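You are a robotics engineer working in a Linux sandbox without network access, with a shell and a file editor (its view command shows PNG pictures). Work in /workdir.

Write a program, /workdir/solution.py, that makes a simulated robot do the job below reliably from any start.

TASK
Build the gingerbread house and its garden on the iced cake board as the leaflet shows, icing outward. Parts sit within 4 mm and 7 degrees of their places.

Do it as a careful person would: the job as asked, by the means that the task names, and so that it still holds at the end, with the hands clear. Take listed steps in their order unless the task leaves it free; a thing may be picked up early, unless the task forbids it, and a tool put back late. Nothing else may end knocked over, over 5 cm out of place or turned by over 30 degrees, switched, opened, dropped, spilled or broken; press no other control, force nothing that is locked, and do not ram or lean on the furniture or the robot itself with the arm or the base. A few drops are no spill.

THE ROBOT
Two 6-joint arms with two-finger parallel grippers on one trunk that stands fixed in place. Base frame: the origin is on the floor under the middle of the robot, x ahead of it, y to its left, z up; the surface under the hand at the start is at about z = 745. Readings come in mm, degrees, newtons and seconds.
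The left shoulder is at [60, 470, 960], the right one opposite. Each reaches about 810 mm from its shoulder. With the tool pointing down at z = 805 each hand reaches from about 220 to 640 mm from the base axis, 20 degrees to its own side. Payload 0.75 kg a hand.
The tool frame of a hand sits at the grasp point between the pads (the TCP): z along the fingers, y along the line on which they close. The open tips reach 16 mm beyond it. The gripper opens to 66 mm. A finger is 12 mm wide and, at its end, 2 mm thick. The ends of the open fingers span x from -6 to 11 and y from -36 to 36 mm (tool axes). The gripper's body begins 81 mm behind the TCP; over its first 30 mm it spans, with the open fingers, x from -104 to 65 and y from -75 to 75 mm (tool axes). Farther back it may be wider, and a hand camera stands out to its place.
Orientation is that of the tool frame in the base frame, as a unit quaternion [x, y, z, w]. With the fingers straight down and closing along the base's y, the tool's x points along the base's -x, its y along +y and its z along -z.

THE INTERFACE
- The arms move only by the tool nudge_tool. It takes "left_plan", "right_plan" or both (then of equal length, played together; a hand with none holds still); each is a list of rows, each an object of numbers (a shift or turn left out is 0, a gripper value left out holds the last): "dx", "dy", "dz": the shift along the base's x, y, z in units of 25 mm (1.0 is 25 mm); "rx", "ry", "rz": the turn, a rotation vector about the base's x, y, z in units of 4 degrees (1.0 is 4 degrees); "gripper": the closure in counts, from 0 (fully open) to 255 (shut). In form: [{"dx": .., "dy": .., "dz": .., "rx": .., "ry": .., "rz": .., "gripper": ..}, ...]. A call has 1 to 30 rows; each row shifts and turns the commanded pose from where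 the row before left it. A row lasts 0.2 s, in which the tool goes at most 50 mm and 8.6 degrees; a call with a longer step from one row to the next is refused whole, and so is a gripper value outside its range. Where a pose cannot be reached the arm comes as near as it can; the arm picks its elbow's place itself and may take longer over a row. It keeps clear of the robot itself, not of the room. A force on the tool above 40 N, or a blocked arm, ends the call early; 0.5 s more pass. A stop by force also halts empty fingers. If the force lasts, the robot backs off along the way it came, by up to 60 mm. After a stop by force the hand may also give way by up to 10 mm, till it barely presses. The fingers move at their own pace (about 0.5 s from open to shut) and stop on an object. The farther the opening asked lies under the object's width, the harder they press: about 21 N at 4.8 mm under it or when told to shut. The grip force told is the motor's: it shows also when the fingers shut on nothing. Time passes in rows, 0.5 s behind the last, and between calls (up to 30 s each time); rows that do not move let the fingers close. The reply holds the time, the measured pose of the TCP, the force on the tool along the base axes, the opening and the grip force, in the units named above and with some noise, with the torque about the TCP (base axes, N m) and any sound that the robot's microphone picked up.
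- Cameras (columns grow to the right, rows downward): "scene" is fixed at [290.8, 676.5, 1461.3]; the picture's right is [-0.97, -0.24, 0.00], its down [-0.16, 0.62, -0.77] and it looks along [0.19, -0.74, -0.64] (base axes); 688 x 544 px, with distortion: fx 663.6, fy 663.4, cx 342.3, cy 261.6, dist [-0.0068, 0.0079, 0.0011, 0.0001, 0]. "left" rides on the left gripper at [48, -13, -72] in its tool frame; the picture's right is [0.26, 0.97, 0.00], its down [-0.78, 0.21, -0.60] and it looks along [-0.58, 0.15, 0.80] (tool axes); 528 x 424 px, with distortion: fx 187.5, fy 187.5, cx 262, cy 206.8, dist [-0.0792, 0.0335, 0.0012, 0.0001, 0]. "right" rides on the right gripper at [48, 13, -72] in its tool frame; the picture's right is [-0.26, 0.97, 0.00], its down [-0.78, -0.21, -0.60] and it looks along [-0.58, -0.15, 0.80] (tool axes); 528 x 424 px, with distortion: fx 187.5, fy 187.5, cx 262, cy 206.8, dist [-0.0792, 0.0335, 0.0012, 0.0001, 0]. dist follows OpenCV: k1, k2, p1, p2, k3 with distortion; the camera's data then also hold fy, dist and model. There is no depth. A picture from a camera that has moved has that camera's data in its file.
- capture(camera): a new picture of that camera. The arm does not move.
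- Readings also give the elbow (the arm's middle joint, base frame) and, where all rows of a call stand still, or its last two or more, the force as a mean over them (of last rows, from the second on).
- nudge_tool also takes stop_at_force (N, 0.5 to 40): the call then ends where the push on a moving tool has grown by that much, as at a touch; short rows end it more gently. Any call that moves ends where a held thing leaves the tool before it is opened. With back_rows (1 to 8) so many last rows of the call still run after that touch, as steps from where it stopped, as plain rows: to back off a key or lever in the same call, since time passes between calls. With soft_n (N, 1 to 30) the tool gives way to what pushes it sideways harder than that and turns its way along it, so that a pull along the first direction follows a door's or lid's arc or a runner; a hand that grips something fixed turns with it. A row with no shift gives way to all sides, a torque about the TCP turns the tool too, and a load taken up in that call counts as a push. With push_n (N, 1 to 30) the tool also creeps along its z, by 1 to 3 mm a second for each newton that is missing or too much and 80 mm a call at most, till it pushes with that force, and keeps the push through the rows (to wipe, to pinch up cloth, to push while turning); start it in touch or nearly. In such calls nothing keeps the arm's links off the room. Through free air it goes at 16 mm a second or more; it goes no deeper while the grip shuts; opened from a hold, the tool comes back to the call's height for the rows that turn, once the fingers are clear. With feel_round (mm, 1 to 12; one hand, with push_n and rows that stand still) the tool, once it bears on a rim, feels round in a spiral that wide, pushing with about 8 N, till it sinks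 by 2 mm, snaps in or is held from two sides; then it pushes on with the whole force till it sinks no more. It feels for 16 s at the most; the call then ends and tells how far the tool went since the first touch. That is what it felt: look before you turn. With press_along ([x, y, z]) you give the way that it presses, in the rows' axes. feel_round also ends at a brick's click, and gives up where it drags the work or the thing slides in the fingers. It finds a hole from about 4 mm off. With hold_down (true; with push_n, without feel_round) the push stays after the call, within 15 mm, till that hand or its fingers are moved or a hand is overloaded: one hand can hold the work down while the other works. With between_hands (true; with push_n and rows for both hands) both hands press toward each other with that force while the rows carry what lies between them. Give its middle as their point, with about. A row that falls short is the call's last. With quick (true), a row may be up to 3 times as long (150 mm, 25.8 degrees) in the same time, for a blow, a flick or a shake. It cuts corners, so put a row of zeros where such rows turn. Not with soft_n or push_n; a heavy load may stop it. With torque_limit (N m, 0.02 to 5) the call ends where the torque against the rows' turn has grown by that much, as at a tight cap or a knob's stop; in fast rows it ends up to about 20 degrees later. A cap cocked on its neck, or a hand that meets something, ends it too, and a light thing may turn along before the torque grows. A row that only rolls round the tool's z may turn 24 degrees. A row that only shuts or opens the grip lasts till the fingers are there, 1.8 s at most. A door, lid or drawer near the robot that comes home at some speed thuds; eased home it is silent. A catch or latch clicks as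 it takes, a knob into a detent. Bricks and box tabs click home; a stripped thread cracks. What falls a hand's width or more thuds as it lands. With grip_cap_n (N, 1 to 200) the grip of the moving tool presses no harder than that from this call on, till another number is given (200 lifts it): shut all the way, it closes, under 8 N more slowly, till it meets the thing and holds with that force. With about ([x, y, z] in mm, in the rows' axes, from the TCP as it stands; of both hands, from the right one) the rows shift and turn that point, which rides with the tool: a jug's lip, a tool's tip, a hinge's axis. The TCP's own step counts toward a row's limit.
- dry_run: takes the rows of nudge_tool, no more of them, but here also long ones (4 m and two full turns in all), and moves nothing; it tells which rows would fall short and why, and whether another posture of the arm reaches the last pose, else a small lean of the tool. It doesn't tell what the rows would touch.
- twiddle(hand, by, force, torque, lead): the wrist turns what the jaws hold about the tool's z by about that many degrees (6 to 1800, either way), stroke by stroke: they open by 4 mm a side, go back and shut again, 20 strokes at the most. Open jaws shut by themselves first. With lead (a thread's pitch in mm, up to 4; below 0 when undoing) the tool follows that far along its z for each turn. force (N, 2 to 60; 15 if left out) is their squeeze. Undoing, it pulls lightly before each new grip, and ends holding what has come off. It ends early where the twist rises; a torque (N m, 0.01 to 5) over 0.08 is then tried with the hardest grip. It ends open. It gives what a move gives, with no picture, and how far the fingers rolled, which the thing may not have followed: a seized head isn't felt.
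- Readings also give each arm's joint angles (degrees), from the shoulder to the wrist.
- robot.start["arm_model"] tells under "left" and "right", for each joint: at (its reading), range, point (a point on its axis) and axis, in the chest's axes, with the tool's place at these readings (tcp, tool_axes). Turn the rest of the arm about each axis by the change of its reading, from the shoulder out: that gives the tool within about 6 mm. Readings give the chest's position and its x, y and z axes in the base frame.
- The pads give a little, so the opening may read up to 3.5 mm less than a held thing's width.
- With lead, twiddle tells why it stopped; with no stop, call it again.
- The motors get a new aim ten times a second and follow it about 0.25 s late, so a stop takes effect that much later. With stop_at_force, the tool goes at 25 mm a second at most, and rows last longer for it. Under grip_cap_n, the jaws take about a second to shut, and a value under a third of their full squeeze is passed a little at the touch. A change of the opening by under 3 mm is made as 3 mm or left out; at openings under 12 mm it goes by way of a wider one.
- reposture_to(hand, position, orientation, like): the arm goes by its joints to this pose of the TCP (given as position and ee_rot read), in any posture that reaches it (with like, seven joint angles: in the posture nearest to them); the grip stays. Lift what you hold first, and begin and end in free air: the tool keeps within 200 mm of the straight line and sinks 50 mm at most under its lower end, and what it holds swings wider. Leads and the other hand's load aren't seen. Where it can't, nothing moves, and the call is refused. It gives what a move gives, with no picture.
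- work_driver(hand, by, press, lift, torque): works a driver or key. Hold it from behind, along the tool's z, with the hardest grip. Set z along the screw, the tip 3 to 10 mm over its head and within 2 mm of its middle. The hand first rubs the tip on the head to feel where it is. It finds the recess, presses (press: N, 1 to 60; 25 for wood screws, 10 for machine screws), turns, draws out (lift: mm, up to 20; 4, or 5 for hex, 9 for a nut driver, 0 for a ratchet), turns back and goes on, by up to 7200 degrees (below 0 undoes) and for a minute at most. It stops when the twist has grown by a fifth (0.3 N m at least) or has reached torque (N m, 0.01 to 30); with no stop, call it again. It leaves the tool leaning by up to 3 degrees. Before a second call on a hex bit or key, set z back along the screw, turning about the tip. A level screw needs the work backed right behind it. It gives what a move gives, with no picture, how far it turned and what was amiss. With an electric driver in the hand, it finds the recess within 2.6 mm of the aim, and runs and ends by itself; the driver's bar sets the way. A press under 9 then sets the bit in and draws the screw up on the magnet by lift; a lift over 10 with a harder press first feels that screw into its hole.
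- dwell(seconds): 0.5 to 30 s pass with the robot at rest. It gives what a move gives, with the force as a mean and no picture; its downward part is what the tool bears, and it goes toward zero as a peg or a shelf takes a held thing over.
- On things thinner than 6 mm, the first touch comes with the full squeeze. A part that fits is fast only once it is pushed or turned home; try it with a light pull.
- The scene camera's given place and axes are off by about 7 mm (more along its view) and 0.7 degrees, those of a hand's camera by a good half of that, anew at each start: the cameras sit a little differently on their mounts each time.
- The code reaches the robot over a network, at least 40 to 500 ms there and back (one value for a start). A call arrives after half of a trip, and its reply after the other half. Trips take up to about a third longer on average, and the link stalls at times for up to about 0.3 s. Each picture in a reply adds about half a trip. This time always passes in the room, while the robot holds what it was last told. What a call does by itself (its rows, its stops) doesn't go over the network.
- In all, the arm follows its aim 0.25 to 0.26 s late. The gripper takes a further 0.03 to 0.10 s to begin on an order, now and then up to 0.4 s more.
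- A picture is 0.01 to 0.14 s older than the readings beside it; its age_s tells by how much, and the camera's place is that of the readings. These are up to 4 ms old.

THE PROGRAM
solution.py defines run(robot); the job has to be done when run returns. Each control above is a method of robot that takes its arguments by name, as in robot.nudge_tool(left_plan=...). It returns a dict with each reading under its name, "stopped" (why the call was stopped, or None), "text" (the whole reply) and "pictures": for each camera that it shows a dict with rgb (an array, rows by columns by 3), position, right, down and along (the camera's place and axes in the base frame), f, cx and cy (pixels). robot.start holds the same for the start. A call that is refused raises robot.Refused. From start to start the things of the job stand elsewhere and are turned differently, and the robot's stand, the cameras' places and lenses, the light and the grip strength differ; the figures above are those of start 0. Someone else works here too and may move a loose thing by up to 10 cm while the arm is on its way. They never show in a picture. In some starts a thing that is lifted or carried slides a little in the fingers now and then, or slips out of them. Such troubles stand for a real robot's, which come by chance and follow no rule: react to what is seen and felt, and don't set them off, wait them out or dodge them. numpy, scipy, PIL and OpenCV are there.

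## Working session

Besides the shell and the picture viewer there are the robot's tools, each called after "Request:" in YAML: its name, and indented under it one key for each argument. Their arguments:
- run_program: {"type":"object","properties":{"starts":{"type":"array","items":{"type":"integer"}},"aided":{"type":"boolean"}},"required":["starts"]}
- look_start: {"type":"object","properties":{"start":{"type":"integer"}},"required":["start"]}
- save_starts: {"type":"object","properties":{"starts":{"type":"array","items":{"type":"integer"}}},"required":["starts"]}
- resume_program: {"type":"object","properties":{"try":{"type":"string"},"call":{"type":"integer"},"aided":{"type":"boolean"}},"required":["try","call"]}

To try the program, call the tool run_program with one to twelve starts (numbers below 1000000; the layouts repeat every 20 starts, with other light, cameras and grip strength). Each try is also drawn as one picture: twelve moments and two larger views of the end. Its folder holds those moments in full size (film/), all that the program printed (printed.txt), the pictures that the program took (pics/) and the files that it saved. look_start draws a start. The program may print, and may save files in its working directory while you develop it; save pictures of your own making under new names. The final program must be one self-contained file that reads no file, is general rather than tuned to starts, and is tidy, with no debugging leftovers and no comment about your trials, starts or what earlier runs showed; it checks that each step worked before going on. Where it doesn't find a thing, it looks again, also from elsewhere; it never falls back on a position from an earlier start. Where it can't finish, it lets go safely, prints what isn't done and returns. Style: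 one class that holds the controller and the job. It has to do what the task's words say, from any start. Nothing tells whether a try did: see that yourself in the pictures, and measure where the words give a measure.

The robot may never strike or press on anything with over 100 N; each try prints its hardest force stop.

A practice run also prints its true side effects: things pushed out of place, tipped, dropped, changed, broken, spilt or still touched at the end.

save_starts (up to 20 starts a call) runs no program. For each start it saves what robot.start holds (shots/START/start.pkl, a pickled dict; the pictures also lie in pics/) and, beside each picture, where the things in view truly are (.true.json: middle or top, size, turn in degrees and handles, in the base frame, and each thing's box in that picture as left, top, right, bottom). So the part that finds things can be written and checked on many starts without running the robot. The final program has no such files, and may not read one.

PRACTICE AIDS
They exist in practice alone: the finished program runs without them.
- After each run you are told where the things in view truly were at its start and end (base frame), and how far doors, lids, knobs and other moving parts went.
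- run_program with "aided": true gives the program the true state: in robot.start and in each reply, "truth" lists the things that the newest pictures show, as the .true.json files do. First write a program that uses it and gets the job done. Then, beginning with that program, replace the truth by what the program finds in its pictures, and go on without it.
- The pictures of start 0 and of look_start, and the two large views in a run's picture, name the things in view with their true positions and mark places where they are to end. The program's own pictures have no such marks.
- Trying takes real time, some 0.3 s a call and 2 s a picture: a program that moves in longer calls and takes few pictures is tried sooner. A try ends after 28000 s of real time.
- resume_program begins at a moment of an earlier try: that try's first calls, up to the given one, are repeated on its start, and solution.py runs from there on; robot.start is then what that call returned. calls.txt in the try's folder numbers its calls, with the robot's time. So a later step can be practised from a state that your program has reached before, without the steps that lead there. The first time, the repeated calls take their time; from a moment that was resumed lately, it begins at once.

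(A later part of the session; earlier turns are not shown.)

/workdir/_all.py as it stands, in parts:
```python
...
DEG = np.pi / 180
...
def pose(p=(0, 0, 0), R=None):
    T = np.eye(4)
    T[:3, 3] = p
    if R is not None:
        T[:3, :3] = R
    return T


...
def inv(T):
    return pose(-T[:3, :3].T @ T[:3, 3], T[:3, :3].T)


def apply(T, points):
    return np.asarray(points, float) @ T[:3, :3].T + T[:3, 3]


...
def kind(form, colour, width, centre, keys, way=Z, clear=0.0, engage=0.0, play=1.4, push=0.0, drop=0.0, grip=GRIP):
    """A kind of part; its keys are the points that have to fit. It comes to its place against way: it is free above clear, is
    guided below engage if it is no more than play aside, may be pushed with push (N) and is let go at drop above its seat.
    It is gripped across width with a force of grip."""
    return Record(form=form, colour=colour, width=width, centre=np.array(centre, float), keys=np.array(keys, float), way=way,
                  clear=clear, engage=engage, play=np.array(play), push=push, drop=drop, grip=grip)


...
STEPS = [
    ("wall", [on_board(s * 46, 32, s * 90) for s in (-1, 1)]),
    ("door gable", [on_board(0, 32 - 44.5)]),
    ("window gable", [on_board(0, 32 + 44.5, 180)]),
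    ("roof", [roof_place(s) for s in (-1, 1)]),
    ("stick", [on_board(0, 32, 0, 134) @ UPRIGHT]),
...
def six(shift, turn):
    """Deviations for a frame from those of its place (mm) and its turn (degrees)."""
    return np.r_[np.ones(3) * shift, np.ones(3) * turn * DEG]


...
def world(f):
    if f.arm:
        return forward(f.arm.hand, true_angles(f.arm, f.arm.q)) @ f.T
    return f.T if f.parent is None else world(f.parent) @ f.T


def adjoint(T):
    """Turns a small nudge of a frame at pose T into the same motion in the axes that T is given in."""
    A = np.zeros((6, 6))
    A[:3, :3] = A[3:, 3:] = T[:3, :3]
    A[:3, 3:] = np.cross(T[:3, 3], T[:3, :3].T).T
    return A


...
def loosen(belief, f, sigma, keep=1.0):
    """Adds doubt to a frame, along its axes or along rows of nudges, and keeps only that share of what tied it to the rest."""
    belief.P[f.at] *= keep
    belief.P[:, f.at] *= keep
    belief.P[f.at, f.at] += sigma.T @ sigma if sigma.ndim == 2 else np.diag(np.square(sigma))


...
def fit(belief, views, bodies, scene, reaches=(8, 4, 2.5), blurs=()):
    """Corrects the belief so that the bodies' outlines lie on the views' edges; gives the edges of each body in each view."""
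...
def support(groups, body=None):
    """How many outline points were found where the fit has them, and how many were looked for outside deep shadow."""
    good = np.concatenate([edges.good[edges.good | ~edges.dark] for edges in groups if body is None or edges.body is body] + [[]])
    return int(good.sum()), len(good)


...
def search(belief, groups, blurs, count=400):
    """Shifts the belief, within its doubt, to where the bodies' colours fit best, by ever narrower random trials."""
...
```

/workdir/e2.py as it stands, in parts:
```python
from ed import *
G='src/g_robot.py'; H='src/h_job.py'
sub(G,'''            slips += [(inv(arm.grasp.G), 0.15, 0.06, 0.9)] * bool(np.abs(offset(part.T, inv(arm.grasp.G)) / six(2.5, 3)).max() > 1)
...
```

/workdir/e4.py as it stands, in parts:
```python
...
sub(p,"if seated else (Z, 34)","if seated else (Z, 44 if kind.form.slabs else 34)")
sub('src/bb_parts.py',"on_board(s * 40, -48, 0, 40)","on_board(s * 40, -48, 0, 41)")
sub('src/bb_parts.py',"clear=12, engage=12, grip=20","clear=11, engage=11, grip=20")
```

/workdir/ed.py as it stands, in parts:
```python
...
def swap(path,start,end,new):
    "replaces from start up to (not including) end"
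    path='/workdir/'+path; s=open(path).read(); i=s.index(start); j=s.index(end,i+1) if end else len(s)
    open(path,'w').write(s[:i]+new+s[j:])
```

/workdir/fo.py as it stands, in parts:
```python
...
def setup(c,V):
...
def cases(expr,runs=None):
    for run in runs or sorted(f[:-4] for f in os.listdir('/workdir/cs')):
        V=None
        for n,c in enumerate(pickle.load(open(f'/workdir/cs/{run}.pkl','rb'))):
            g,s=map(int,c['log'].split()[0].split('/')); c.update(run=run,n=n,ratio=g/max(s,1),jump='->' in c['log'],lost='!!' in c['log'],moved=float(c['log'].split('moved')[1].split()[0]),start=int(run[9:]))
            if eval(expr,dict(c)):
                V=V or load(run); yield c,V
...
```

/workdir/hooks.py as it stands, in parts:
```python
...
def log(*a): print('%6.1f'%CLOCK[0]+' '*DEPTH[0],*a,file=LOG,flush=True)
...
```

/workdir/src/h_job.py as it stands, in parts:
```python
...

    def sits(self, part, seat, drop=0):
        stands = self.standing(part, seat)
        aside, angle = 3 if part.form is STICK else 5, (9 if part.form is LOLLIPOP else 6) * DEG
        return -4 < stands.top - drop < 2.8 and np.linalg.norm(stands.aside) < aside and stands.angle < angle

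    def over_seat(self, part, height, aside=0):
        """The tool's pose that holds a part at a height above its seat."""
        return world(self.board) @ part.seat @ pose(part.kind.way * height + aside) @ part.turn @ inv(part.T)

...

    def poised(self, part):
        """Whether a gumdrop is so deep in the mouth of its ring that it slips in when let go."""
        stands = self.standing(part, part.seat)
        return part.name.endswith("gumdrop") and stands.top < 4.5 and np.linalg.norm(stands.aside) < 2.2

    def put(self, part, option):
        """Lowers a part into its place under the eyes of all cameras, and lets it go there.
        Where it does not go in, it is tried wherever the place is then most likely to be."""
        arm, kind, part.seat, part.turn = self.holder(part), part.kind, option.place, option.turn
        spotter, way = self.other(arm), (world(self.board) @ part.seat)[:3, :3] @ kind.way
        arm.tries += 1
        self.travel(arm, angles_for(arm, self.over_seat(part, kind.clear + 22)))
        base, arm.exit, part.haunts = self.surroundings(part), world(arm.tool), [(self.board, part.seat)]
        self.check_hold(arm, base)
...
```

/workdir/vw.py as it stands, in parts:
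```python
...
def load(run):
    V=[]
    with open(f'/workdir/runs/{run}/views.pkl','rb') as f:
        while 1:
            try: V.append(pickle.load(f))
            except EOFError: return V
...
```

```bash
cd /workdir && sed -n 120,175p hooks.py; cat cases.py; cat fo.py | head -50; cat > t61.py <<'EOF'
from vw import *
import re
for run in sorted(glob.glob('runs/019_start*')+glob.glob('runs/02[01]_start*')):
    L=open(run+'/log.txt').read().split('\n'); V=None; cur=None
    for l in L:
        m=re.search(r'#\d+ (\w+) (\w+ ?\w*)',l)
        if m and m[1] in('put','plan','inspect','pick'):
            if cur and cur[1]: print(run[6:9],run[14:],cur[0][0],' '.join(cur[1]))
            cur=[m[2].split()[0],[]] if m[1]=='put' and 'gum' in l else None
        if not cur: continue
        if (m:=re.search(r' V(\d+) ',l)): v=int(m[1])
        if (m:=re.search(r'inch h (\S+) ',l)): h=m[1]
        if ' gap ' in l and '->' in l: cur[1].append('|')
        if (m:=re.search(r'SIGHT h (\S+) top \S+ \((\S+) (\S+)\) ang (\S+)',l)) and float(m[1])<15:
            if V is None: V=load(run[5:])
            t=[x for d in V[v-2:v+1] for x in d['truth'] or [] if x['name']==cur[0]+' gumdrop']
            cur[1].append('%sh%s a%.1f t%s%s'%('' if '|' in cur[1] else 'i'+h+' ',m[1],np.hypot(float(m[2]),float(m[3])),m[4],' T(%d,%d)'%(t[-1]['centre'][2]-770,t[-1].get('tilt',0)) if t and (t[-1]['centre'][2]>770 or t[-1].get('tilt',0)>1) else '' if t else '?'))
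EOF
python t61.py | cut -c1-330
```

```text
Builder.__init__=_bi
def _sb2(self,*a):
    _init(self,*a); log('SETBACK%d'%NSB[0],*a)
    if THE[0] is not None and NSB[0]<8: dump_state(THE[0],'sb%d.pkl'%NSB[0])
    NSB[0]+=1
Setback.__init__=_sb2
_adv=Builder.advance
def advance(self):
    dump_state(self,'st%04d.pkl'%self.robot.n); return _adv(self)
Builder.advance=advance

AIMS=[]
_ta=Builder.take_aim
def take_aim(self,arm,aim):
    _ta(self,arm,aim); AIMS.append((self.robot.n,arm.hand,aim,arm.q,self.reply[arm.hand+'_contact_force'],self.reply.get(arm.hand+'_wrist_torque')))
Builder.take_aim=take_aim
_sight=Builder.sight
def sight(self,part,base):
    if not os.path.exists('si%04d.pkl'%self.robot.n) and len(SI)<90: SI.append(1); dump_state(self,'si%04d.pkl'%self.robot.n)
    r=_sight(self,part,base); s=self.standing(part,part.seat)
    log('SIGHT h %.1f top %.1f (%.1f %.1f) ang %.1f doubt %.1f'%(s.height,s.top,*s.aside[part.kind.way==0],s.angle/DEG,doubt(self.belief,part,self.board,part.kind.keys)),true_off(self,part))
    return r
_follow=Builder.follow
VO=[]; _votes=votes
def votes(*a): VO.append(_votes(*a)); return VO[-1]
def follow(self,views,part):
    T=part.T; VO.clear(); r=_follow(self,views,part); k=int(np.argmax([(v[0]+6)/(v[1]+20)-.04*(j>0) for j,v in enumerate(VO)]))
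    log('FOLLOW %d/%d'%tuple(VO[0])+(' ->%d %d/%d'%(k,*VO[k]) if k else '')+('' if r else ' ??' if r is None else ' !!')+' moved %.1f %.1fdeg'%(apart(T@pose(part.kind.centre),part.T@pose(part.kind.centre))[0],apart(T,part.T)[1]/DEG))
    return r
Builder.follow=follow
SI=[]; Builder.sight=sight
import os
"extracts all follow() calls of runs into /workdir/cs/RUN.pkl"
from vw import *
import re
os.makedirs('cs',exist_ok=True)
def true_centre(d,name,T,board):
    t=d['truth'] or []; c=apply(T,FORMS[name].middle)
    key={'door gable':'gable','window gable':'gable'}.get(name,name.split()[-1] if 'gumdrop' in name else name.split()[0][:4])
    P=[(np.linalg.norm(apply(board,x['centre'])-c),k) for k,x in enumerate(t) if key in x['name'] and 'rack' not in x['name']]
    if not P or min(P)[0]>45: return None
    x=t[min(P)[1]]; return apply(board,x['centre']),x['tilt'],x['name']
for run in sys.argv[1:]:
    V=load(run); C=[]; vs=[]; name=None; off=None
    for l in open(f'runs/{run}/log.txt'):
        m=re.match(r'\s*([\d.]+)\s+V(\d+) (\w)',l)
        if m:
            vs.append(int(m[2])); d=V[vs[-1]]; B=[x for x in d['truth'] or [] if x['name']=='iced cake board']; Tb=[T for n,T in d['bodies'] if n=='board']
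            if B and Tb and 'board' in l: off=Tb[0]@inv(flat(*B[0]['centre'][:2],B[0]['yaw']*DEG,758.7))
            last=l; continue
        m=re.search(r'#\d+ (pick|put|hand_over|set_down) (.*) (left|right)',l)
        if m: name=m[2]; step=m[1]
        if 'FOLLOW' in l:
            vs=vs[-3:]
            if len(vs)==3 and len({V[i]['cam'] for i in vs})<3: vs=vs[1:]
            d=V[vs[-1]]
            cand=[(box_distance(FORMS[name].box,apply(inv(T)@a[0],PINCH))+max(a[1]-KINDS[name].width-3,0)*3,k,h) for k,(n,T) in enumerate(d['bodies']) if n==name for h,a in d['arms'].items()]
            gapd,k,h=min(cand); held=h if d['arms'][h][1]<KINDS[name].width+3 and gapd<12 else None
            if not held: k=min((np.linalg.norm(T[:2,3]-a[0][:2,3])+(a[1]>KINDS[name].width+11)*100+1000*(np.linalg.norm(T[:2,3]-[T for n,T in d['bodies'] if n=='board'][0][:2,3])>130),k) for k,(n,T) in enumerate(d['bodies']) if n==name for a in d['arms'].values())[1]
            tr=None
            for i in vs[::-1]: tr=tr or (true_centre(V[i],name,d['bodies'][k][1],off) if off is not None else None)
            C.append(dict(t=float(l.split()[0]),vs=vs,name=name,k=k,held=held,step=step,log=l.split('FOLLOW')[1].strip(),truth=tr,board='board' in last))
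        last=l if not m else ''; vs=[]
    pickle.dump(C,open(f'cs/{run}.pkl','wb')); print(run,len(C),sum(c['truth'] is not None for c in C),sum(c['held'] is None for c in C))
"replays follow() cases: fo.py TAG filter-expression [runs]"
from vw import *
import time
VO=[]
import dev
_votes=dev.votes
def _v(*a): r=_votes(*a); VO.append(r); return r
dev.votes=_v
def setup(c,V):
    d=V[c['vs'][-1]]; b=Builder.__new__(Builder); b.belief=new_belief(); b.arms={}; b.bodies=[]; b.rng=np.random.default_rng(0)
    for h,(T,gap,q) in d['arms'].items(): b.arms[h]=Record(hand=h,tool=new_frame(b.belief,T,six(.25,.08)),held=None,gap=gap,solids=hand_solids(h,T,gap)+arm_solids(h,q))
    for k,(n,T) in enumerate(d['bodies']):
        par=b.arms[c['held']].tool if k==c['k'] and c['held'] else None
        b.bodies.append(new_frame(b.belief,inv(par.T)@T if par else T,six(1.1,1.6) if k==c['k'] else six(0,0),par,name=n,form=FORMS[n],known=True,kind=KINDS.get(n),place=None,colour=KINDS[n].colour if n in KINDS else 'icing' if n=='board' else 'white' if n=='leaflet' else 'wood'))
    part=b.bodies[c['k']]
    if c['held']: b.arms[c['held']].held=part; b.arms[c['held']].taken=part.T; b.arms[c['held']].camera=None
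    views=[]
    for i in c['vs']:
        v=toview(V[i]); tool=b.arms[v.cam].tool if v.cam!='scene' else None
        own=v.cam==c['held']
        v.frame=new_frame(b.belief,inv(V[i]['arms'][v.cam][0])@v.T if own else v.T,six(.15,.08) if own else six(.4,.1) if c['step']=='put' else six(.8,.2),tool if own else None); views.append(v)
        if own: b.arms[c['held']].camera=v.frame
    b.scene=lambda: [solid(x.form,world(x),x.colour,x) for x in b.bodies]+[s for a in b.arms.values() for s in a.solids]
    return b,part,views
def err(c,part):
    if c['truth'] is None: return None
    T=world(part); return T[:3,:3].T@(apply(T,part.form.middle)-c['truth'][0])
def cases(expr,runs=None):
    for run in runs or sorted(f[:-4] for f in os.listdir('/workdir/cs')):
        V=None
        for n,c in enumerate(pickle.load(open(f'/workdir/cs/{run}.pkl','rb'))):
            g,s=map(int,c['log'].split()[0].split('/')); c.update(run=run,n=n,ratio=g/max(s,1),jump='->' in c['log'],lost='!!' in c['log'],moved=float(c['log'].split('moved')[1].split()[0]),start=int(run[9:]))
            if eval(expr,dict(c)):
                V=V or load(run); yield c,V
if __name__=='__main__':
    R={}
    for c,V in cases(sys.argv[2],sys.argv[3:]):
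        b,part,views=setup(c,V); T=world(part); e0=err(c,part); t=time.process_time(); VO.clear(); r=b.follow(views,part); M=inv(T)@world(part)
        R[c['run'],c['n']]=dict(c,found=r,e0=e0,e=err(c,part),M=M,cpu=time.process_time()-t,trials=[(0,*VO[0]),(1,*max(VO,key=lambda v:(v[0]+6)/(v[1]+20)))],shift=np.abs(apply(M,part.kind.keys)-part.kind.keys).max())
    pickle.dump(R,open(f'/tmp/fo_{sys.argv[1]}.pkl','wb')); print(len(R),'cases, cpu %.0f'%sum(r['cpu'] for r in R.values()))
19_ 22 r i-1.4 h-0.6 a1.2 t0.4 T(1,0) | h-1.0 a0.7 t0.6
19_ 22 y i-0.0 h0.2 a0.4 t0.5 T(2,10) | h1.8 a1.8 t0.7
19_ 26 r i-0.3 h0.0 a0.8 t0.2 | h-0.9 a1.7 t1.1
19_ 26 y i0.0 h0.3 a1.7 t0.1 T(1,0) | h0.7 a1.0 t0.8
19_ 43 r i-0.0 h-0.1 a0.9 t0.1 T(1,0) | h-0.7 a0.7 t0.3
19_ 43 y i-0.6 h-0.1 a0.2 t0.9 T(1,0) | h-0.5 a1.0 t1.0
19_ 44 r i-0.3 h-0.0 a0.6 t0.2 T(1,0) | h0.1 a1.4 t0.2
19_ 44 y i0.4 h0.1 a1.2 t1.0 T(1,1) | h0.2 a1.3 t1.0
19_ 45 r i-0.4 h-0.2 a0.6 t0.1 T(1,0) | h0.8 a1.7 t1.1
19_ 45 y i0.8 h2.0 a1.1 t0.6 T(1,3) | h0.7 a0.8 t0.5
19_ 47 r i0.5 h0.8 a1.1 t0.3 T(1,0) | h0.7 a0.9 t1.3
19_ 47 y i0.7 h3.1 a0.9 t0.9 T(1,0) i7.8 h6.0 a6.1 t0.8 T(6,1) i0.8 h0.7 a1.5 t0.7 | h-0.3 a0.1 t0.8
19_ 47 g i0.6 h0.8 a0.6 t0.7 T(1,1) | h0.1 a0.8 t0.6?
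19_ 49 r i-0.2 h-0.2 a0.9 t0.9 | h-0.0 a1.1 t1.0
19_ 49 y i0.2 h-0.0 a1.5 t0.3 T(1,0) | h0.5 a1.9 t0.7
19_ 52 r i0.2 h0.2 a0.8 t0.2 | h0.0 a0.5 t1.1
19_ 52 y i1.1 h1.1 a1.4 t0.3 T(1,1) | h0.1 a0.4 t1.2
19_ 53 r i-0.0 h-0.4 a1.3 t0.2 T(1,1) | h-0.7 a0.4 t0.2
19_ 53 y i-0.3 h0.8 a0.8 t0.3 T(2,0) | h0.4 a1.7 t0.2
19_ 55 r i0.3 h0.4 a0.5 t0.9 | h-0.5 a0.6 t1.3
19_ 55 y i-0.1 h0.2 a0.7 t0.1 T(1,0) | h0.0 a0.9 t0.6
19_ 58 r i0.2 h-0.3 a0.6 t0.6 T(1,0) | h-0.2 a0.6 t0.8
19_ 58 y i-0.4 h-0.1 a0.7 t0.7 T(1,4) | h-0.2 a0.6 t0.3
20_ 57 r i-0.5 h-0.1 a0.1 t0.6 T(1,0) | h-0.1 a0.5 t0.5
20_ 57 y i0.4 h0.3 a0.4 t0.8 T(1,1) | h0.9 a1.9 t0.8
20_ 60 r i-0.1 h-0.3 a0.7 t0.5 T(1,2) | h-0.2 a1.0 t0.4
20_ 60 y i-0.3 h-0.3 a1.3 t0.3 T(1,0) | h-0.0 a1.3 t0.9
20_ 61 r i-0.3 h-0.6 a0.8 t0.5 T(1,0) | h-0.5 a0.6 t0.3
20_ 61 y i0.4 h0.3 a1.0 t0.3 T(1,0) | h0.7 a1.7 t0.4
20_ 62 r i0.7 h1.3 a0.9 t1.0 T(2,1) | h-0.1 a0.4 t1.5
20_ 62 y i0.3 h0.2 a0.3 t0.6 T(1,1) | h-0.4 a0.3 t1.1
20_ 62 g i0.4 h0.2 a0.4 t0.5? | h-0.6 a0.6 t0.3? | | |
20_ 68 r i-0.3 h0.5 a1.7 t0.8 T(1,0) | h0.5 a1.7 t0.6
20_ 68 y i0.1 h2.0 a0.8 t0.1 T(3,1) | h0.6 a1.6 t0.3
20_ 70 r i0.2 h0.5 a0.8 t0.8 T(1,1) | h-0.4 a0.5 t0.8
20_ 70 y i0.4 h0.4 a1.5 t0.2 T(1,0) | h0.6 a1.3 t0.3
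20_ 71 r i0.6 h3.4 a0.6 t0.7 T(3,14) i2.9 h5.1 a2.9 t1.0 T(4,19) i3.2 h3.5 a0.9 t0.7 T(3,18) i3.1 h3.4 a0.8 t1.3 T(3,17) i2.6 h3.9 a0.3 t1.1 T(4,15) i2.9 h4.4 a0.4 t1.4 T(4,14) i4.5 h4.6 a2.8 t0.8 T(5,14) i4.1 h3.9 a1.5 t1.0 T(4,13) i4.1 h4.1 a1.1 t1.2 T(4,12)
20_ 73 r i-0.1 h0.7 a1.7 t0.6 T(1,2) | h-0.1 a0.7 t0.9
20_ 73 y i2.3 h2.7 a1.0 t0.8 T(2,9) | h2.7 a0.9 t1.4
20_ 74 r i0.0 h0.2 a1.3 t0.2 T(1,0) | h0.6 a2.2 t0.7
20_ 74 y i0.5 h0.4 a1.6 t0.6 T(1,1) | h-0.4 a1.9 t1.6
20_ 76 r i0.9 h0.8 a0.7 t0.3 T(1,0) | h-0.3 a0.3 t0.7
20_ 76 y i0.5 h0.5 a1.3 t0.2 T(1,0) | h0.8 a1.0 t0.8
20_ 79 r i0.3 h0.8 a1.2 t0.5 T(2,1) | h0.8 a1.2 t0.5
20_ 79 y i0.4 h-0.1 a0.9 t1.4 | h-0.7 a1.0 t1.5
21_ 80 r i-1.7 h-1.0 a0.9 t0.5 T(1,0) | h-0.8 a0.7 t0.9
21_ 80 y i-0.1 h-0.2 a1.1 t0.4 T(1,0) | h-0.1 a1.1 t0.1
21_ 81 r i0.5 h0.4 a1.0 t0.5 T(1,0) | h0.1 a1.9 t0.6
21_ 81 y i-0.3 h-0.8 a0.4 t0.6 | h0.2 a0.9 t0.2
21_ 82 r i0.4 h1.2 a1.3 t0.6 T(1,0) | h0.5 a1.6 t0.7
21_ 82 y i0.0 h0.8 a0.3 t0.3 T(1,2) | h-0.4 a0.5 t0.5
21_ 83 r i0.9 h0.6 a0.6 t0.4 | h0.0 a0.8 t0.9
21_ 83 y i0.3 h0.0 a0.6 t0.4 T(1,1) | h0.2 a0.9 t0.6
21_ 84 r i-0.5 h-0.7 a0.8 t0.1 T(1,0) | h-0.5 a1.0 t0.3
21_ 84 y i-1.5 h-1.3 a0.6 t0.8 | h-0.1 a1.1 t0.8
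21_ 85 r i4.3 h1.3 a1.5 t0.6 T(2,9) | h0.7 a0.5 t0.2
21_ 85 y i-1.6 h-0.8 a1.1 t0.6 T(1,0) | h-0.3 a0.6 t0.6
21_ 86 r i-0.6 h0.1 a0.4 t0.5 | h-0.1 a1.3 t1.0
21_ 86 y i-0.4 h-0.3 a1.4 t0.4 T(1,0) | h0.6 a1.4 t0.6
21_ 87 r i1.7 h0.4 a0.8 t0.5 T(1,0) | h0.6 a0.9 t0.6
21_ 87 y i-0.4 h-0.4 a1.0 t1.2 T(1,0) | h0.0 a0.5 t0.9
21_ 88 r i-0.2 h-0.2 a1.3 t0.8 T(1,0) | h0.3 a1.5 t0.9
21_ 88 y i0.5 h0.3 a0.8 t0.5 T(1,1) | h0.3 a1.0 t0.6
21_ 89 r i1.2 h0.4 a0.1 t0.5 T(2,9) | h0.1 a0.7 t0.7
21_ 89 y i1.9 h1.5 a1.0 t0.4 T(3,16) | h2.0 a2.8 t0.2 T(3,14)
21_ 90 r i0.2 h0.0 a1.4 t0.3 T(1,1) | h0.0 a1.5 t0.1
21_ 90 y i-0.5 h-0.7 a0.7 t0.3 | h0.7 a1.1 t0.8
21_ 91 r i0.2 h0.3 a0.7 t0.4 | h-0.7 a1.0 t0.2
21_ 91 y i-0.7 h-0.7 a0.7 t0.3 T(1,0) | h-0.0 a2.7 t1.1
```

```bash
cd /workdir; cat src/d_fit.py; sed -n 1,75p src/cc_belief.py
```

```text
# ---------------------------------------------------------------- fitting shapes to pictures
# A body is a frame with a shape. The scene lists all that may hide it: records of a shape, its pose and its colour.

def tone(rgb):
    """Redness, blueness and brightness, as logarithms."""
    log = np.log(rgb + 10)
    return np.stack([log[..., 0] - log[..., 1], log[..., 2] - log[..., 1], log.mean(-1)], -1)


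def unlike(tones, colour):
    """How many deviations the tones lie from a colour."""
    if colour == "stripes":
        return np.minimum(unlike(tones, "red"), unlike(tones, "white"))
    knots, bright = COLOURS[colour].T, tones[..., 2]
    red, red_spread, blue, blue_spread = (np.interp(bright, knots[0], values).astype(np.float32) for values in knots[1:])
    beyond = np.maximum(np.maximum(knots[0, 0] - bright, bright - knots[0, -1]) + 0.1, 0)
    return np.sqrt(((tones[..., 0] - red) / red_spread) ** 2 + ((tones[..., 1] - blue) / blue_spread) ** 2 + (beyond / 0.14) ** 2)


def likeness(view, colour, blur=0):
    """A map of how well each pixel has the colour, from 0 to 1."""
    if (colour, blur) not in view.maps:
        view.maps[colour, blur] = (cv2.GaussianBlur(likeness(view, colour), (0, 0), blur) if blur
                                   else np.clip((3.8 - unlike(view.tones, colour)) / 1.6, 0, 1).astype(np.float32))
    return view.maps[colour, blur]


def first_hit(view, scene, d):
    """Depth and index of the thing that each ray from the camera meets first."""
    depths = np.full((len(scene) + 1, len(d)), 1e9)
    for row, thing in zip(depths, scene):
        row[:] = cast(thing.form, apply(inv(thing.T), view.T[:3, 3]), d @ thing.T[:3, :3])
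    return depths.min(0), depths.argmin(0)


def visible_edges(view, body, scene, spacing=3.5):
    """Points on the body's outline that the view should show against another colour."""
    T = world(body)
    eye = apply(inv(T), view.T[:3, 3])
    rows, colours = outline(body.form, eye)
    length = np.linalg.norm(rows[:, 1] - rows[:, 0], axis=1)
    points, which, share = dotted(rows[:, 0], rows[:, 1], 0.8)
    along = unit(rows[:, 1] - rows[:, 0])[which]
    uv = project(view, apply(T, points))
    tangent = project(view, apply(T, points + along * 0.1)) - uv
    scale = np.linalg.norm(tangent, axis=1) * 10
    run = np.cumsum(np.where(inside(view, uv, 4), scale * (length / np.bincount(which))[which], 0))
    corner = np.minimum(share, 1 - share) * length[which] * scale
    keep = np.flatnonzero((np.diff(run // spacing, prepend=0) > 0) & ((corner > 1.2) | (length[which] < 6)))
    points, uv, which, along = points[keep], uv[keep], which[keep], along[keep]
    out = np.cross(along, points - eye)
    out = unit(out * np.sign(np.sum(out * rows[which, 2], 1))[:, None])
    normal = unit(tangent[keep])[:, ::-1] * [1, -1]
    normal *= np.sign(np.sum(normal * (project(view, apply(T, points + out * 0.1)) - uv), 1))[:, None]
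    colours, reach = colours[which], np.linalg.norm(points - eye, axis=1)
    keep = cast(body.form, eye, unit(points + out * 0.15 - eye)) > reach - 2.5
    others = [thing for thing in scene if thing.body is not body]
    if others and keep.any():
        depth, hit = first_hit(view, others, rays(view, np.concatenate([uv + 3 * normal, uv - 2.5 * normal])))
        behind = np.array([thing.colour for thing in others] + [""])[hit[:len(uv)]]
        keep &= (depth[:len(uv)] > reach - 3) & (depth[len(uv):] > reach - 3)
        keep &= (behind != colours) | (depth[:len(uv)] < reach + 1) & (colours != body.colour)
    return Record(view=view, body=body, points=points[keep], uv=uv[keep], normal=normal[keep], colours=colours[keep], segment=which[keep],
                  bias=np.hypot(0.3, 0.25 * view.K[0, 0] / reach[keep]))


def measure_edges(view, edges, reach):
    """Looks along each outline point's normal for the step out of its colour."""
    steps = np.arange(-2 * reach - 4, 2 * reach + 5) / 2
    path = edges.uv[:, None] + steps[:, None] * edges.normal[:, None]
    aside = edges.normal[:, None, ::-1] * [0.8, -0.8]
    profile = (lookup(view.rgb, path + aside) + lookup(view.rgb, path - aside)) / 2
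    tones = tone(profile)
    slope = np.linalg.norm(profile[:, 2:] - profile[:, :-2], axis=2)
    off = np.zeros(tones.shape[:2], np.float32)
    for colour in np.unique(edges.colours):
        off[edges.colours == colour] = unlike(tones[edges.colours == colour], colour)
    inner, outer = off[:, 1:-7], off[:, 7:-1]
    contrast = np.linalg.norm((tones[:, 7:-1] - tones[:, 1:-7]) * np.float32([2, 2, 1]), axis=2)
    before, peak, after = slope[:, 2:-4], slope[:, 3:-3], slope[:, 4:-2]
    parted = np.clip((outer - inner + 0.3) / 1.2, 0.4 * np.isin(edges.colours, ("white", "stripes"))[:, None], 1)
    merit = (np.clip((4.6 - inner) / 1.5, 0, 1) * parted * np.clip((contrast - 0.07) / 0.2, 0, 1)
             * (peak >= before) * (peak > after) * inside(view, path[:, 4:-4]))
    strength = np.sqrt(peak / np.maximum((peak * (merit > 0)).max(1, keepdims=True), 1e-6))
    best = np.argmax(merit * strength * np.exp(-np.square(steps[4:-4] / reach)), 1)
    rows = np.arange(len(best))
    b, p, a = before[rows, best], peak[rows, best], after[rows, best]
    shift = steps[4:-4][best] + 0.25 * (a - b) / np.maximum(2 * p - a - b, 1e-6)
    edges.merit, edges.dark = merit[rows, best], tones[:, len(steps) // 2 + np.array([-3, 3]), 2].max(1) < 3.55
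    edges.found = edges.uv + np.where(edges.merit > 0, shift, 0)[:, None] * edges.normal
    return edges


def misses(view, edges):
    """How far each found edge lies from the outline (pixels), and how the outline moves as the body is nudged."""
    p = edges.points
    uv = np.split(project(view, apply(world(edges.body), np.concatenate([p, p + X * 0.05, p + Y * 0.05, p + Z * 0.05]))), 4)
    gradient = np.stack([np.sum((moved - uv[0]) * edges.normal, 1) * 20 for moved in uv[1:]], 1)
    return np.sum((edges.found - uv[0]) * edges.normal, 1), np.c_[gradient, np.cross(p, gradient)]


def edge_equations(view, edges, tolerance):
    """Robust normal equations for the body's nudge; its edges may be seen a little too far out or in, each and all together."""
    miss, J = misses(view, edges)
    J = lifted(J, 1)
    weight = edges.merit / ((0.8 * tolerance) ** 2 + np.bincount(edges.segment, edges.merit)[edges.segment] * edges.bias ** 2)
    weight /= (1 + (miss / tolerance) ** 2) ** 2
    H, g = J.T @ (J * weight[:, None]), J.T @ (miss * weight)
    share = H[:6, 6] / (H[6, 6] + 1 / 0.2 ** 2)
    return H[:6, :6] - np.outer(share, H[6, :6]), g[:6] - share * g[6]


def edge_groups(views, bodies, scene, spacing):
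    """The edges of each body in each view, from where the cameras are believed to be."""
    for view in views:
        view.T = world(view.frame)
    return [edges for view in views for body in bodies if len((edges := visible_edges(view, body, scene, spacing)).uv) > 2]


def group_sensitivity(belief, groups):
    return np.concatenate([relative_sensitivity(belief, edges.body, edges.view.frame) for edges in groups])


def fit(belief, views, bodies, scene, reaches=(8, 4, 2.5), blurs=()):
    """Corrects the belief so that the bodies' outlines lie on the views' edges; gives the edges of each body in each view."""
    total = search(belief, edge_groups(views, bodies, scene(), 9), blurs) if blurs else np.zeros(len(belief.P))
    for reach in reaches:
        groups = [measure_edges(edges.view, edges, reach) for edges in edge_groups(views, bodies, scene(), 3.5 if reach < 5 else 5)]
        if not groups:
            return []
        J = group_sensitivity(belief, groups)
        PJ = belief.P @ J.T
        S = J @ PJ + np.diag(np.tile(six(0.12, 0.08) ** 2, len(groups)))
        for share in (0.8, 0.5, 0.35, 0.3):
            H, g = zip(*[edge_equations(edges.view, edges, max(reach * share, 0.8)) for edges in groups])
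            H = block_diag(*H)
            gain = np.linalg.solve((H @ S + np.eye(len(S))).T, PJ.T).T
            step = gain @ (np.concatenate(g) + H @ J @ total) - total
            shift_belief(belief, step)
            total += step
            for view in views:
                view.T = world(view.frame)
    belief.P = belief.P - gain @ H @ PJ.T
    belief.P = (belief.P + belief.P.T) / 2
    for edges in groups:
        edges.good = (edges.merit > 0.2) & (np.abs(misses(edges.view, edges)[0]) < 1.3)
    return groups


def careful_fit(belief, views, bodies, scene):
    """A fit that seeks as far round as the doubt asks for."""
    spread = max(doubt(belief, body, view.frame, body.form.box) * view.K[0, 0]
                 / apart(world(body) @ pose(body.form.middle), world(view.frame))[0] for view in views for body in bodies)
    blurs = [blur for blur in (10, 7, 5, 3.5, 2.5, 1.5) if blur < spread] if spread > 4 else ()
    return fit(belief, views, bodies, scene, (8, 4, 2.5) if spread > 1.5 else (4, 2.5), blurs)


def support(groups, body=None):
    """How many outline points were found where the fit has them, and how many were looked for outside deep shadow."""
    good = np.concatenate([edges.good[edges.good | ~edges.dark] for edges in groups if body is None or edges.body is body] + [[]])
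    return int(good.sum()), len(good)


def stem_share(groups, least):
    """The share of a lollipop's stem that was found, where at least so many of its points should show."""
    good = np.concatenate([edges.good[edges.colours == "white"] for edges in groups] + [[]])
    return good.sum() / max(len(good), least), len(good)


def stem_verdict(groups):
    """Whether a lollipop's stem was found, or None if too little of it should show."""
    share, sought = stem_share(groups, 1)
    return None if sought < 8 else bool(share > 0.45)


def votes(groups, own):
    """The votes for a part's pose, and all votes. Each view has a limited say on each colour: a small one if it is from the
    camera on the part's own hand, which sees it edge-on, and a large one on a lollipop's stem."""
    total = np.zeros(2)
    for edges in groups:
        for colour in np.unique(edges.colours):
            good = edges.good[(edges.colours == colour) & (edges.good | ~edges.dark)]
            say = (0.3 if edges.view.frame is own else 1) * (3 if edges.body.form is LOLLIPOP and colour == "white" else 1)
            total += np.array([good.sum(), len(good)]) * say * 25 / max(len(good), 25)
    return total


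def stripe_shift(view, T, scene):
    """How much farther along its axis than at pose T the stick lies, going by where its spiral stripes end; None if unclear."""
    eye = apply(inv(T), view.T[:3, 3])
    z, angle = np.mgrid[30:75:0.5, -1:1:9j]
    angle, inner, ends = angle + np.arctan2(eye[1], eye[0]), z < 50, []
    for end in (-1, 1):
        points = apply(T, np.stack([6 * np.cos(angle), 6 * np.sin(angle), end * z], -1).reshape(-1, 3))
        red = lookup(view.tones, project(view, points))[:, 0].reshape(z.shape)
        red -= red[inner].mean()
        spiral = np.exp(1j * (end * z * np.pi / 5 + 2 * angle))
        wave = 2 * np.mean((red / spiral)[inner])
        if np.mean(in_sight(view, scene, points)[180:720]) < 0.85 or abs(wave) < max(0.1, 0.7 * red[inner].std()):
            return None
        match = np.mean(np.clip(red / abs(wave), -1, 1) * (wave * spiral).real, 1)
        ends.append(z[np.argmax(np.cumsum(match - match[inner[:, 0]].mean() / 2)), 0] + 0.25)
    return (ends[1] - ends[0]) / 2 if abs(sum(ends) - 120) < 4.1 else None


def agreement(view, edges, steps, blur):
    """For each trial nudge of a body: how well its outline then parts its colours from the rest, or its white from other white."""
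    p = edges.points @ Rotation.from_rotvec(steps[:, 3:]).as_matrix().transpose(0, 2, 1) + steps[:, None, :3]
    uv = project(view, apply(world(edges.body), p.reshape(-1, 3))).reshape(len(steps), -1, 2)
    total = np.zeros(len(steps))
    for colour in np.unique(edges.colours):
        pick = edges.colours == colour
        sides = uv[:, pick] + np.multiply.outer((-1, 1), edges.normal[pick] * (blur + 0.7))[:, None]
        inner, outer = lookup(likeness(view, "red" if colour == "stripes" else colour, blur), sides)
        if colour == "white":
            outer *= 1 - np.minimum(np.abs(np.subtract(*lookup(cv2.GaussianBlur(view.tones[..., 2], (0, 0), blur), sides))) * 3, 0.7)
        total += np.sum((inner - outer) * inside(view, uv[:, pick]), 1)
    return total


def search(belief, groups, blurs, count=400):
    """Shifts the belief, within its doubt, to where the bodies' colours fit best, by ever narrower random trials."""
    if not groups:
        return np.zeros(len(belief.P))
    J = group_sensitivity(belief, groups)
    scale = np.tile([1, 1, 1, 60, 60, 60], len(groups))[:, None]
    values, vectors = np.linalg.eigh(J * scale @ belief.P @ (J * scale).T)
    wide = values >= min(0.5, values[-1])
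    modes = belief.P @ (J * scale).T @ (vectors[:, wide] / np.sqrt(values[wide]))
    rng, n = np.random.default_rng(0), wide.sum()
    best, spread = np.zeros((1, n)), np.eye(n)
    for blur in blurs:
        trials = np.r_[best, best[rng.integers(len(best), size=count)] + rng.standard_normal((count, n)) @ np.linalg.cholesky(spread).T]
        steps = np.split(trials @ (J @ modes).T, len(groups), 1)
        score = sum(agreement(edges.view, edges, step, blur) for edges, step in zip(groups, steps)) - 0.1 * np.sum(trials ** 2, 1)
        best = trials[np.argsort(-score)[:12]]
        spread = 0.2 * spread + 0.25 * np.atleast_2d(np.cov(best.T))
    shift_belief(belief, modes @ best[0])
    return modes @ best[0]


# ---------------------------------------------------------------- the belief
# All poses are frames in one Kalman filter. A frame hangs on a parent; a tool's frame hangs on its arm, whose joints
# truly stand off their readings by a fixed amount and by a sag that grows with gravity's lever.

def new_belief():
    return Record(frames=[], arms=[], P=np.zeros((0, 0)))


def new_unknowns(belief, sigma):
    belief.P = block_diag(belief.P, np.diag(np.square(sigma)))
    return slice(len(belief.P) - len(sigma), len(belief.P))


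def six(shift, turn):
    """Deviations for a frame from those of its place (mm) and its turn (degrees)."""
    return np.r_[np.ones(3) * shift, np.ones(3) * turn * DEG]


TOOL_NOISE = six(0.7, 0.15)


def new_frame(belief, T, sigma, parent=None, arm=None, **more):
    belief.frames.append(Record(T=T, parent=parent, arm=arm, at=new_unknowns(belief, sigma), **more))
    return belief.frames[-1]


def new_arm(belief, hand, q, mount):
    arm = Record(hand=hand, q=q, errors=np.zeros(12), at=new_unknowns(belief, DEG * np.r_[1.5, 1, 1, 3, 3, 3, 0, .7, .7, 1, 1, 0]))
    arm.tool = new_frame(belief, np.eye(4), TOOL_NOISE, arm=arm)
    arm.camera = new_frame(belief, mount, six(4, 0.4), arm.tool)
    belief.arms.append(arm)
    return arm


def levers(hand, q):
    """Gravity's lever about each joint, in half metres."""
    T, points, axes = chain(hand, q)
    return np.sum(axes * np.cross(T[:3, 3] - T[:3, 2] * 110 - points, -Z), 1) / 500


def true_angles(arm, q):
    return q + arm.errors[:6] + arm.errors[6:] * levers(arm.hand, q)


def world(f):
    if f.arm:
        return forward(f.arm.hand, true_angles(f.arm, f.arm.q)) @ f.T
    return f.T if f.parent is None else world(f.parent) @ f.T


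def adjoint(T):
    """Turns a small nudge of a frame at pose T into the same motion in the axes that T is given in."""
    A = np.zeros((6, 6))
    A[:3, :3] = A[3:, 3:] = T[:3, :3]
    A[:3, 3:] = np.cross(T[:3, 3], T[:3, :3].T).T
    return A


def sensitivity(belief, f):
    """How a frame moves in the base axes with each unknown."""
    if f is None:
        return np.zeros((6, len(belief.P)))
    J = sensitivity(belief, f.parent)
    J[:, f.at] = adjoint(world(f))
    if f.arm:
        _, points, axes = chain(f.arm.hand, true_angles(f.arm, f.arm.q))
        twists = np.c_[np.cross(points, axes), axes].T
        J[:, f.arm.at] = np.c_[twists, twists * levers(f.arm.hand, f.arm.q)]
    return J


def relative_sensitivity(belief, f, other):
    """How a frame is nudged against another one with each unknown."""
    return adjoint(inv(world(f))) @ (sensitivity(belief, f) - sensitivity(belief, other))
```

```bash
cd /workdir && ls cs | wc -l; python cases.py $(ls -d runs/021_start* runs/020_start7[13] runs/019_start22 | cut -c6-) >/dev/null; cat > t62.py <<'EOF'
from fo import *
runs=[f[:-4] for f in sorted(os.listdir('/workdir/cs')) if f[:3] in('021','020','019')]
rows=[]
for c,V in cases("'gum' in name and step=='put' and board",runs):
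    b,part,views=setup(c,V); board=next(x for x in b.bodies if x.name=='board')
    place=dict(STEPS)[part.name][0]; S=world(board)@place; D=inv(S)@world(part)
    if D[2,3]>8: continue
    A=adjoint(pose(-part.kind.centre*-1))
    loosen(b.belief,part,(adjoint(pose(part.kind.centre))*six([1.5,1.5,1.5],[9,9,0])).T)
    g=fit(b.belief,views,[part],b.scene,(5,4,2.5,2.5)); D=inv(S)@world(part)
    P=b.belief.P[part.at,part.at]; sd=np.sqrt(np.linalg.eigvalsh(P[3:5,3:5]))/DEG
    top=apply(D,Z*21)
    rows.append((c['run'][1:3]+'/'+c['run'][9:],part.name[0],c['held'] is not None,c['truth'][1] if c['truth'] else -1,np.arccos(D[2,2])/DEG,sd[1],top[2]-21,np.hypot(*top[:2]),[support([e]) for e in g]))
pickle.dump(rows,open('/tmp/t62.pkl','wb'))
for held in (False,True):
    R=[r for r in rows if r[2]==held]
    print('held',held,len(R),'upright: tilt pct',np.percentile([r[4] for r in R if r[3]<5],[50,80,95,100]).round(1),'h',np.percentile([r[6] for r in R if r[3]<5],[5,50,95,100]).round(1))
    for r in R:
        if r[3]>4 or r[4]>6.5 or not held and r[6]>1.2: print('  %s %s %s true %d est %.1f sd %.1f h %.1f a %.1f'%r[:8],r[8])
EOF
python t62.py
```

```text
36
held False 99 upright: tilt pct [3.8 6.3 8.7 9.8] h [-1.  -0.1  1.   1.9]
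  19/22 g False true -1 est 9.6 sd 4.2 h -0.8 a 1.5 [(8, 12), (20, 25), (4, 4)]
  19/43 y False true 0 est 7.7 sd 6.3 h -0.9 a 0.9 [(6, 6), (15, 21)]
  19/44 g False true -1 est 8.7 sd 3.0 h -0.2 a 1.4 [(17, 19), (19, 21), (4, 4)]
  19/49 y False true 0 est 7.9 sd 5.0 h 0.3 a 1.0 [(6, 6), (18, 19)]
  19/53 y False true 0 est 7.2 sd 6.6 h 0.3 a 1.1 [(10, 13), (14, 20)]
  19/55 y False true 0 est 8.8 sd 3.3 h -0.1 a 1.2 [(12, 12), (23, 28), (4, 4)]
  19/55 g False true -1 est 7.0 sd 4.9 h -0.4 a 0.9 [(7, 12), (20, 23)]
  20/57 y False true 0 est 6.5 sd 3.3 h 1.1 a 1.8 [(17, 29), (3, 4)]
  20/60 y False true 0 est 6.9 sd 5.1 h -0.1 a 0.5 [(10, 10), (17, 21), (3, 3)]
  20/60 g False true 0 est 8.1 sd 2.9 h -0.3 a 0.4 [(10, 12), (20, 28), (7, 9)]
  20/62 y False true 0 est 9.3 sd 3.7 h -0.5 a 1.7 [(15, 15), (15, 27), (5, 5)]
  20/73 y False true 0 est 3.5 sd 3.7 h 1.9 a 1.7 [(17, 29), (5, 8)]
  20/74 y False true 0 est 7.0 sd 6.3 h -0.6 a 1.5 [(11, 11), (18, 21), (4, 4)]
  20/74 g False true -1 est 3.3 sd 4.1 h 1.4 a 2.2 [(19, 21), (10, 12), (5, 5)]
  21/81 r False true 0 est 4.3 sd 3.7 h 1.6 a 1.0 [(21, 31), (6, 8)]
  21/82 g False true -1 est 8.7 sd 4.1 h -0.6 a 1.3 [(11, 11), (20, 22), (3, 3)]
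  21/86 y False true 0 est 8.0 sd 6.8 h 0.2 a 1.0 [(6, 7), (21, 31)]
  21/86 g False true -1 est 9.8 sd 4.5 h -0.5 a 1.9 [(5, 8), (18, 19), (4, 4)]
  21/87 r False true 0 est 1.1 sd 6.0 h 1.3 a 1.0 [(3, 5), (16, 21), (3, 4)]
  21/88 r False true 0 est 8.1 sd 4.9 h -0.2 a 1.5 [(9, 11), (15, 20)]
  21/89 y False true 14 est 3.8 sd 7.3 h 2.0 a 1.5 [(4, 4), (25, 32)]
held True 110 upright: tilt pct [3.6 5.6 7.6 8.2] h [-1.1 -0.1  1.2  4.4]
  19/22 y True true 10 est 2.0 sd 8.0 h 0.4 a 0.6 [(5, 5), (14, 20)]
  19/43 y True true 0 est 8.2 sd 5.3 h -0.7 a 0.5 [(1, 5), (18, 20)]
  19/49 r True true 0 est 7.7 sd 5.0 h -0.3 a 1.2 [(3, 4), (19, 23)]
  19/55 y True true 0 est 8.2 sd 3.3 h -0.3 a 0.6 [(7, 7), (19, 19)]
  20/61 g True true 12 est 0.7 sd 5.7 h -1.0 a 0.7 [(16, 22)]
  20/71 r True true 14 est 5.5 sd 4.0 h 3.6 a 1.5 [(24, 30)]
  20/71 r True true 19 est 9.8 sd 4.1 h 4.8 a 1.3 [(30, 34), (3, 3)]
  20/71 r True true 18 est 7.9 sd 4.3 h 4.2 a 0.2 [(29, 36)]
  20/71 r True true 17 est 6.9 sd 4.0 h 3.4 a 0.6 [(31, 33)]
  20/71 r True true 15 est 4.0 sd 3.9 h 3.7 a 0.9 [(28, 35)]
  20/71 r True true 14 est 6.2 sd 3.4 h 3.7 a 1.9 [(34, 35), (7, 7)]
  20/71 r True true 14 est 8.9 sd 3.7 h 3.8 a 0.7 [(29, 36), (8, 8), (3, 3)]
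  20/71 r True true 13 est 6.6 sd 4.0 h 4.1 a 0.3 [(30, 36), (6, 6)]
  20/71 r True true 12 est 4.8 sd 3.6 h 4.0 a 0.3 [(28, 33), (7, 7), (3, 3)]
  20/73 y True true 9 est 4.6 sd 3.0 h 2.4 a 0.6 [(31, 34), (5, 5)]
  20/76 g True true 9 est 0.6 sd 8.6 h -1.4 a 0.5 [(12, 15)]
  21/83 y True true 1 est 8.0 sd 6.2 h -0.5 a 1.0 [(7, 8), (19, 22)]
  21/85 r True true 9 est 8.8 sd 5.9 h 0.9 a 2.4 [(21, 27), (4, 7)]
  21/86 y True true 0 est 7.0 sd 7.7 h -0.8 a 1.7 [(15, 21)]
  21/87 y True true 0 est 6.7 sd 6.5 h -0.3 a 1.4 [(17, 18)]
  21/89 r True true 9 est 3.2 sd 8.0 h 0.5 a 0.8 [(18, 24)]
  21/89 y True true 16 est 3.7 sd 3.5 h 1.5 a 1.1 [(4, 4), (27, 34)]
  21/90 r True true 1 est 8.2 sd 4.4 h -0.6 a 1.2 [(15, 23), (0, 3)]
  21/91 r True true 0 est 7.6 sd 7.8 h 0.1 a 1.7 [(18, 20)]
```

```bash
cd /workdir && cat > e9.py <<'EOF'
from ed import *
H='src/h_job.py'; B='src/bb_parts.py'
swap(H,'''    def poised(self, part):''','''    def put(self, part, option):''','')
s=open(H).read(); print(s[s.index('    def sits('):s.index('    def over_seat')]); i=s.index('return []'); print(s[i:i+200])
EOF
python e9.py; cat ed.py
```

```text
    def sits(self, part, seat, drop=0):
        stands = self.standing(part, seat)
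        aside, angle = 3 if part.form is STICK else 5, (9 if part.form is LOLLIPOP else 6) * DEG
        return -4 < stands.top - drop < 2.8 and np.linalg.norm(stands.aside) < aside and stands.angle < angle


return []

    def put(self, part, option):
        """Lowers a part into its place under the eyes of all cameras, and lets it go there.
        Where it does not go in, it is tried wherever the place
def sub(path,old,new,count=1):
    path='/workdir/'+path; s=open(path).read()
    assert s.count(old)>=1,(path,old[:60])
    assert count!=1 or s.count(old)==1,('multi',path,old[:60])
    open(path,'w').write(s.replace(old,new))
def swap(path,start,end,new):
    "replaces from start up to (not including) end"
    path='/workdir/'+path; s=open(path).read(); i=s.index(start); j=s.index(end,i+1) if end else len(s)
    open(path,'w').write(s[:i]+new+s[j:])
```

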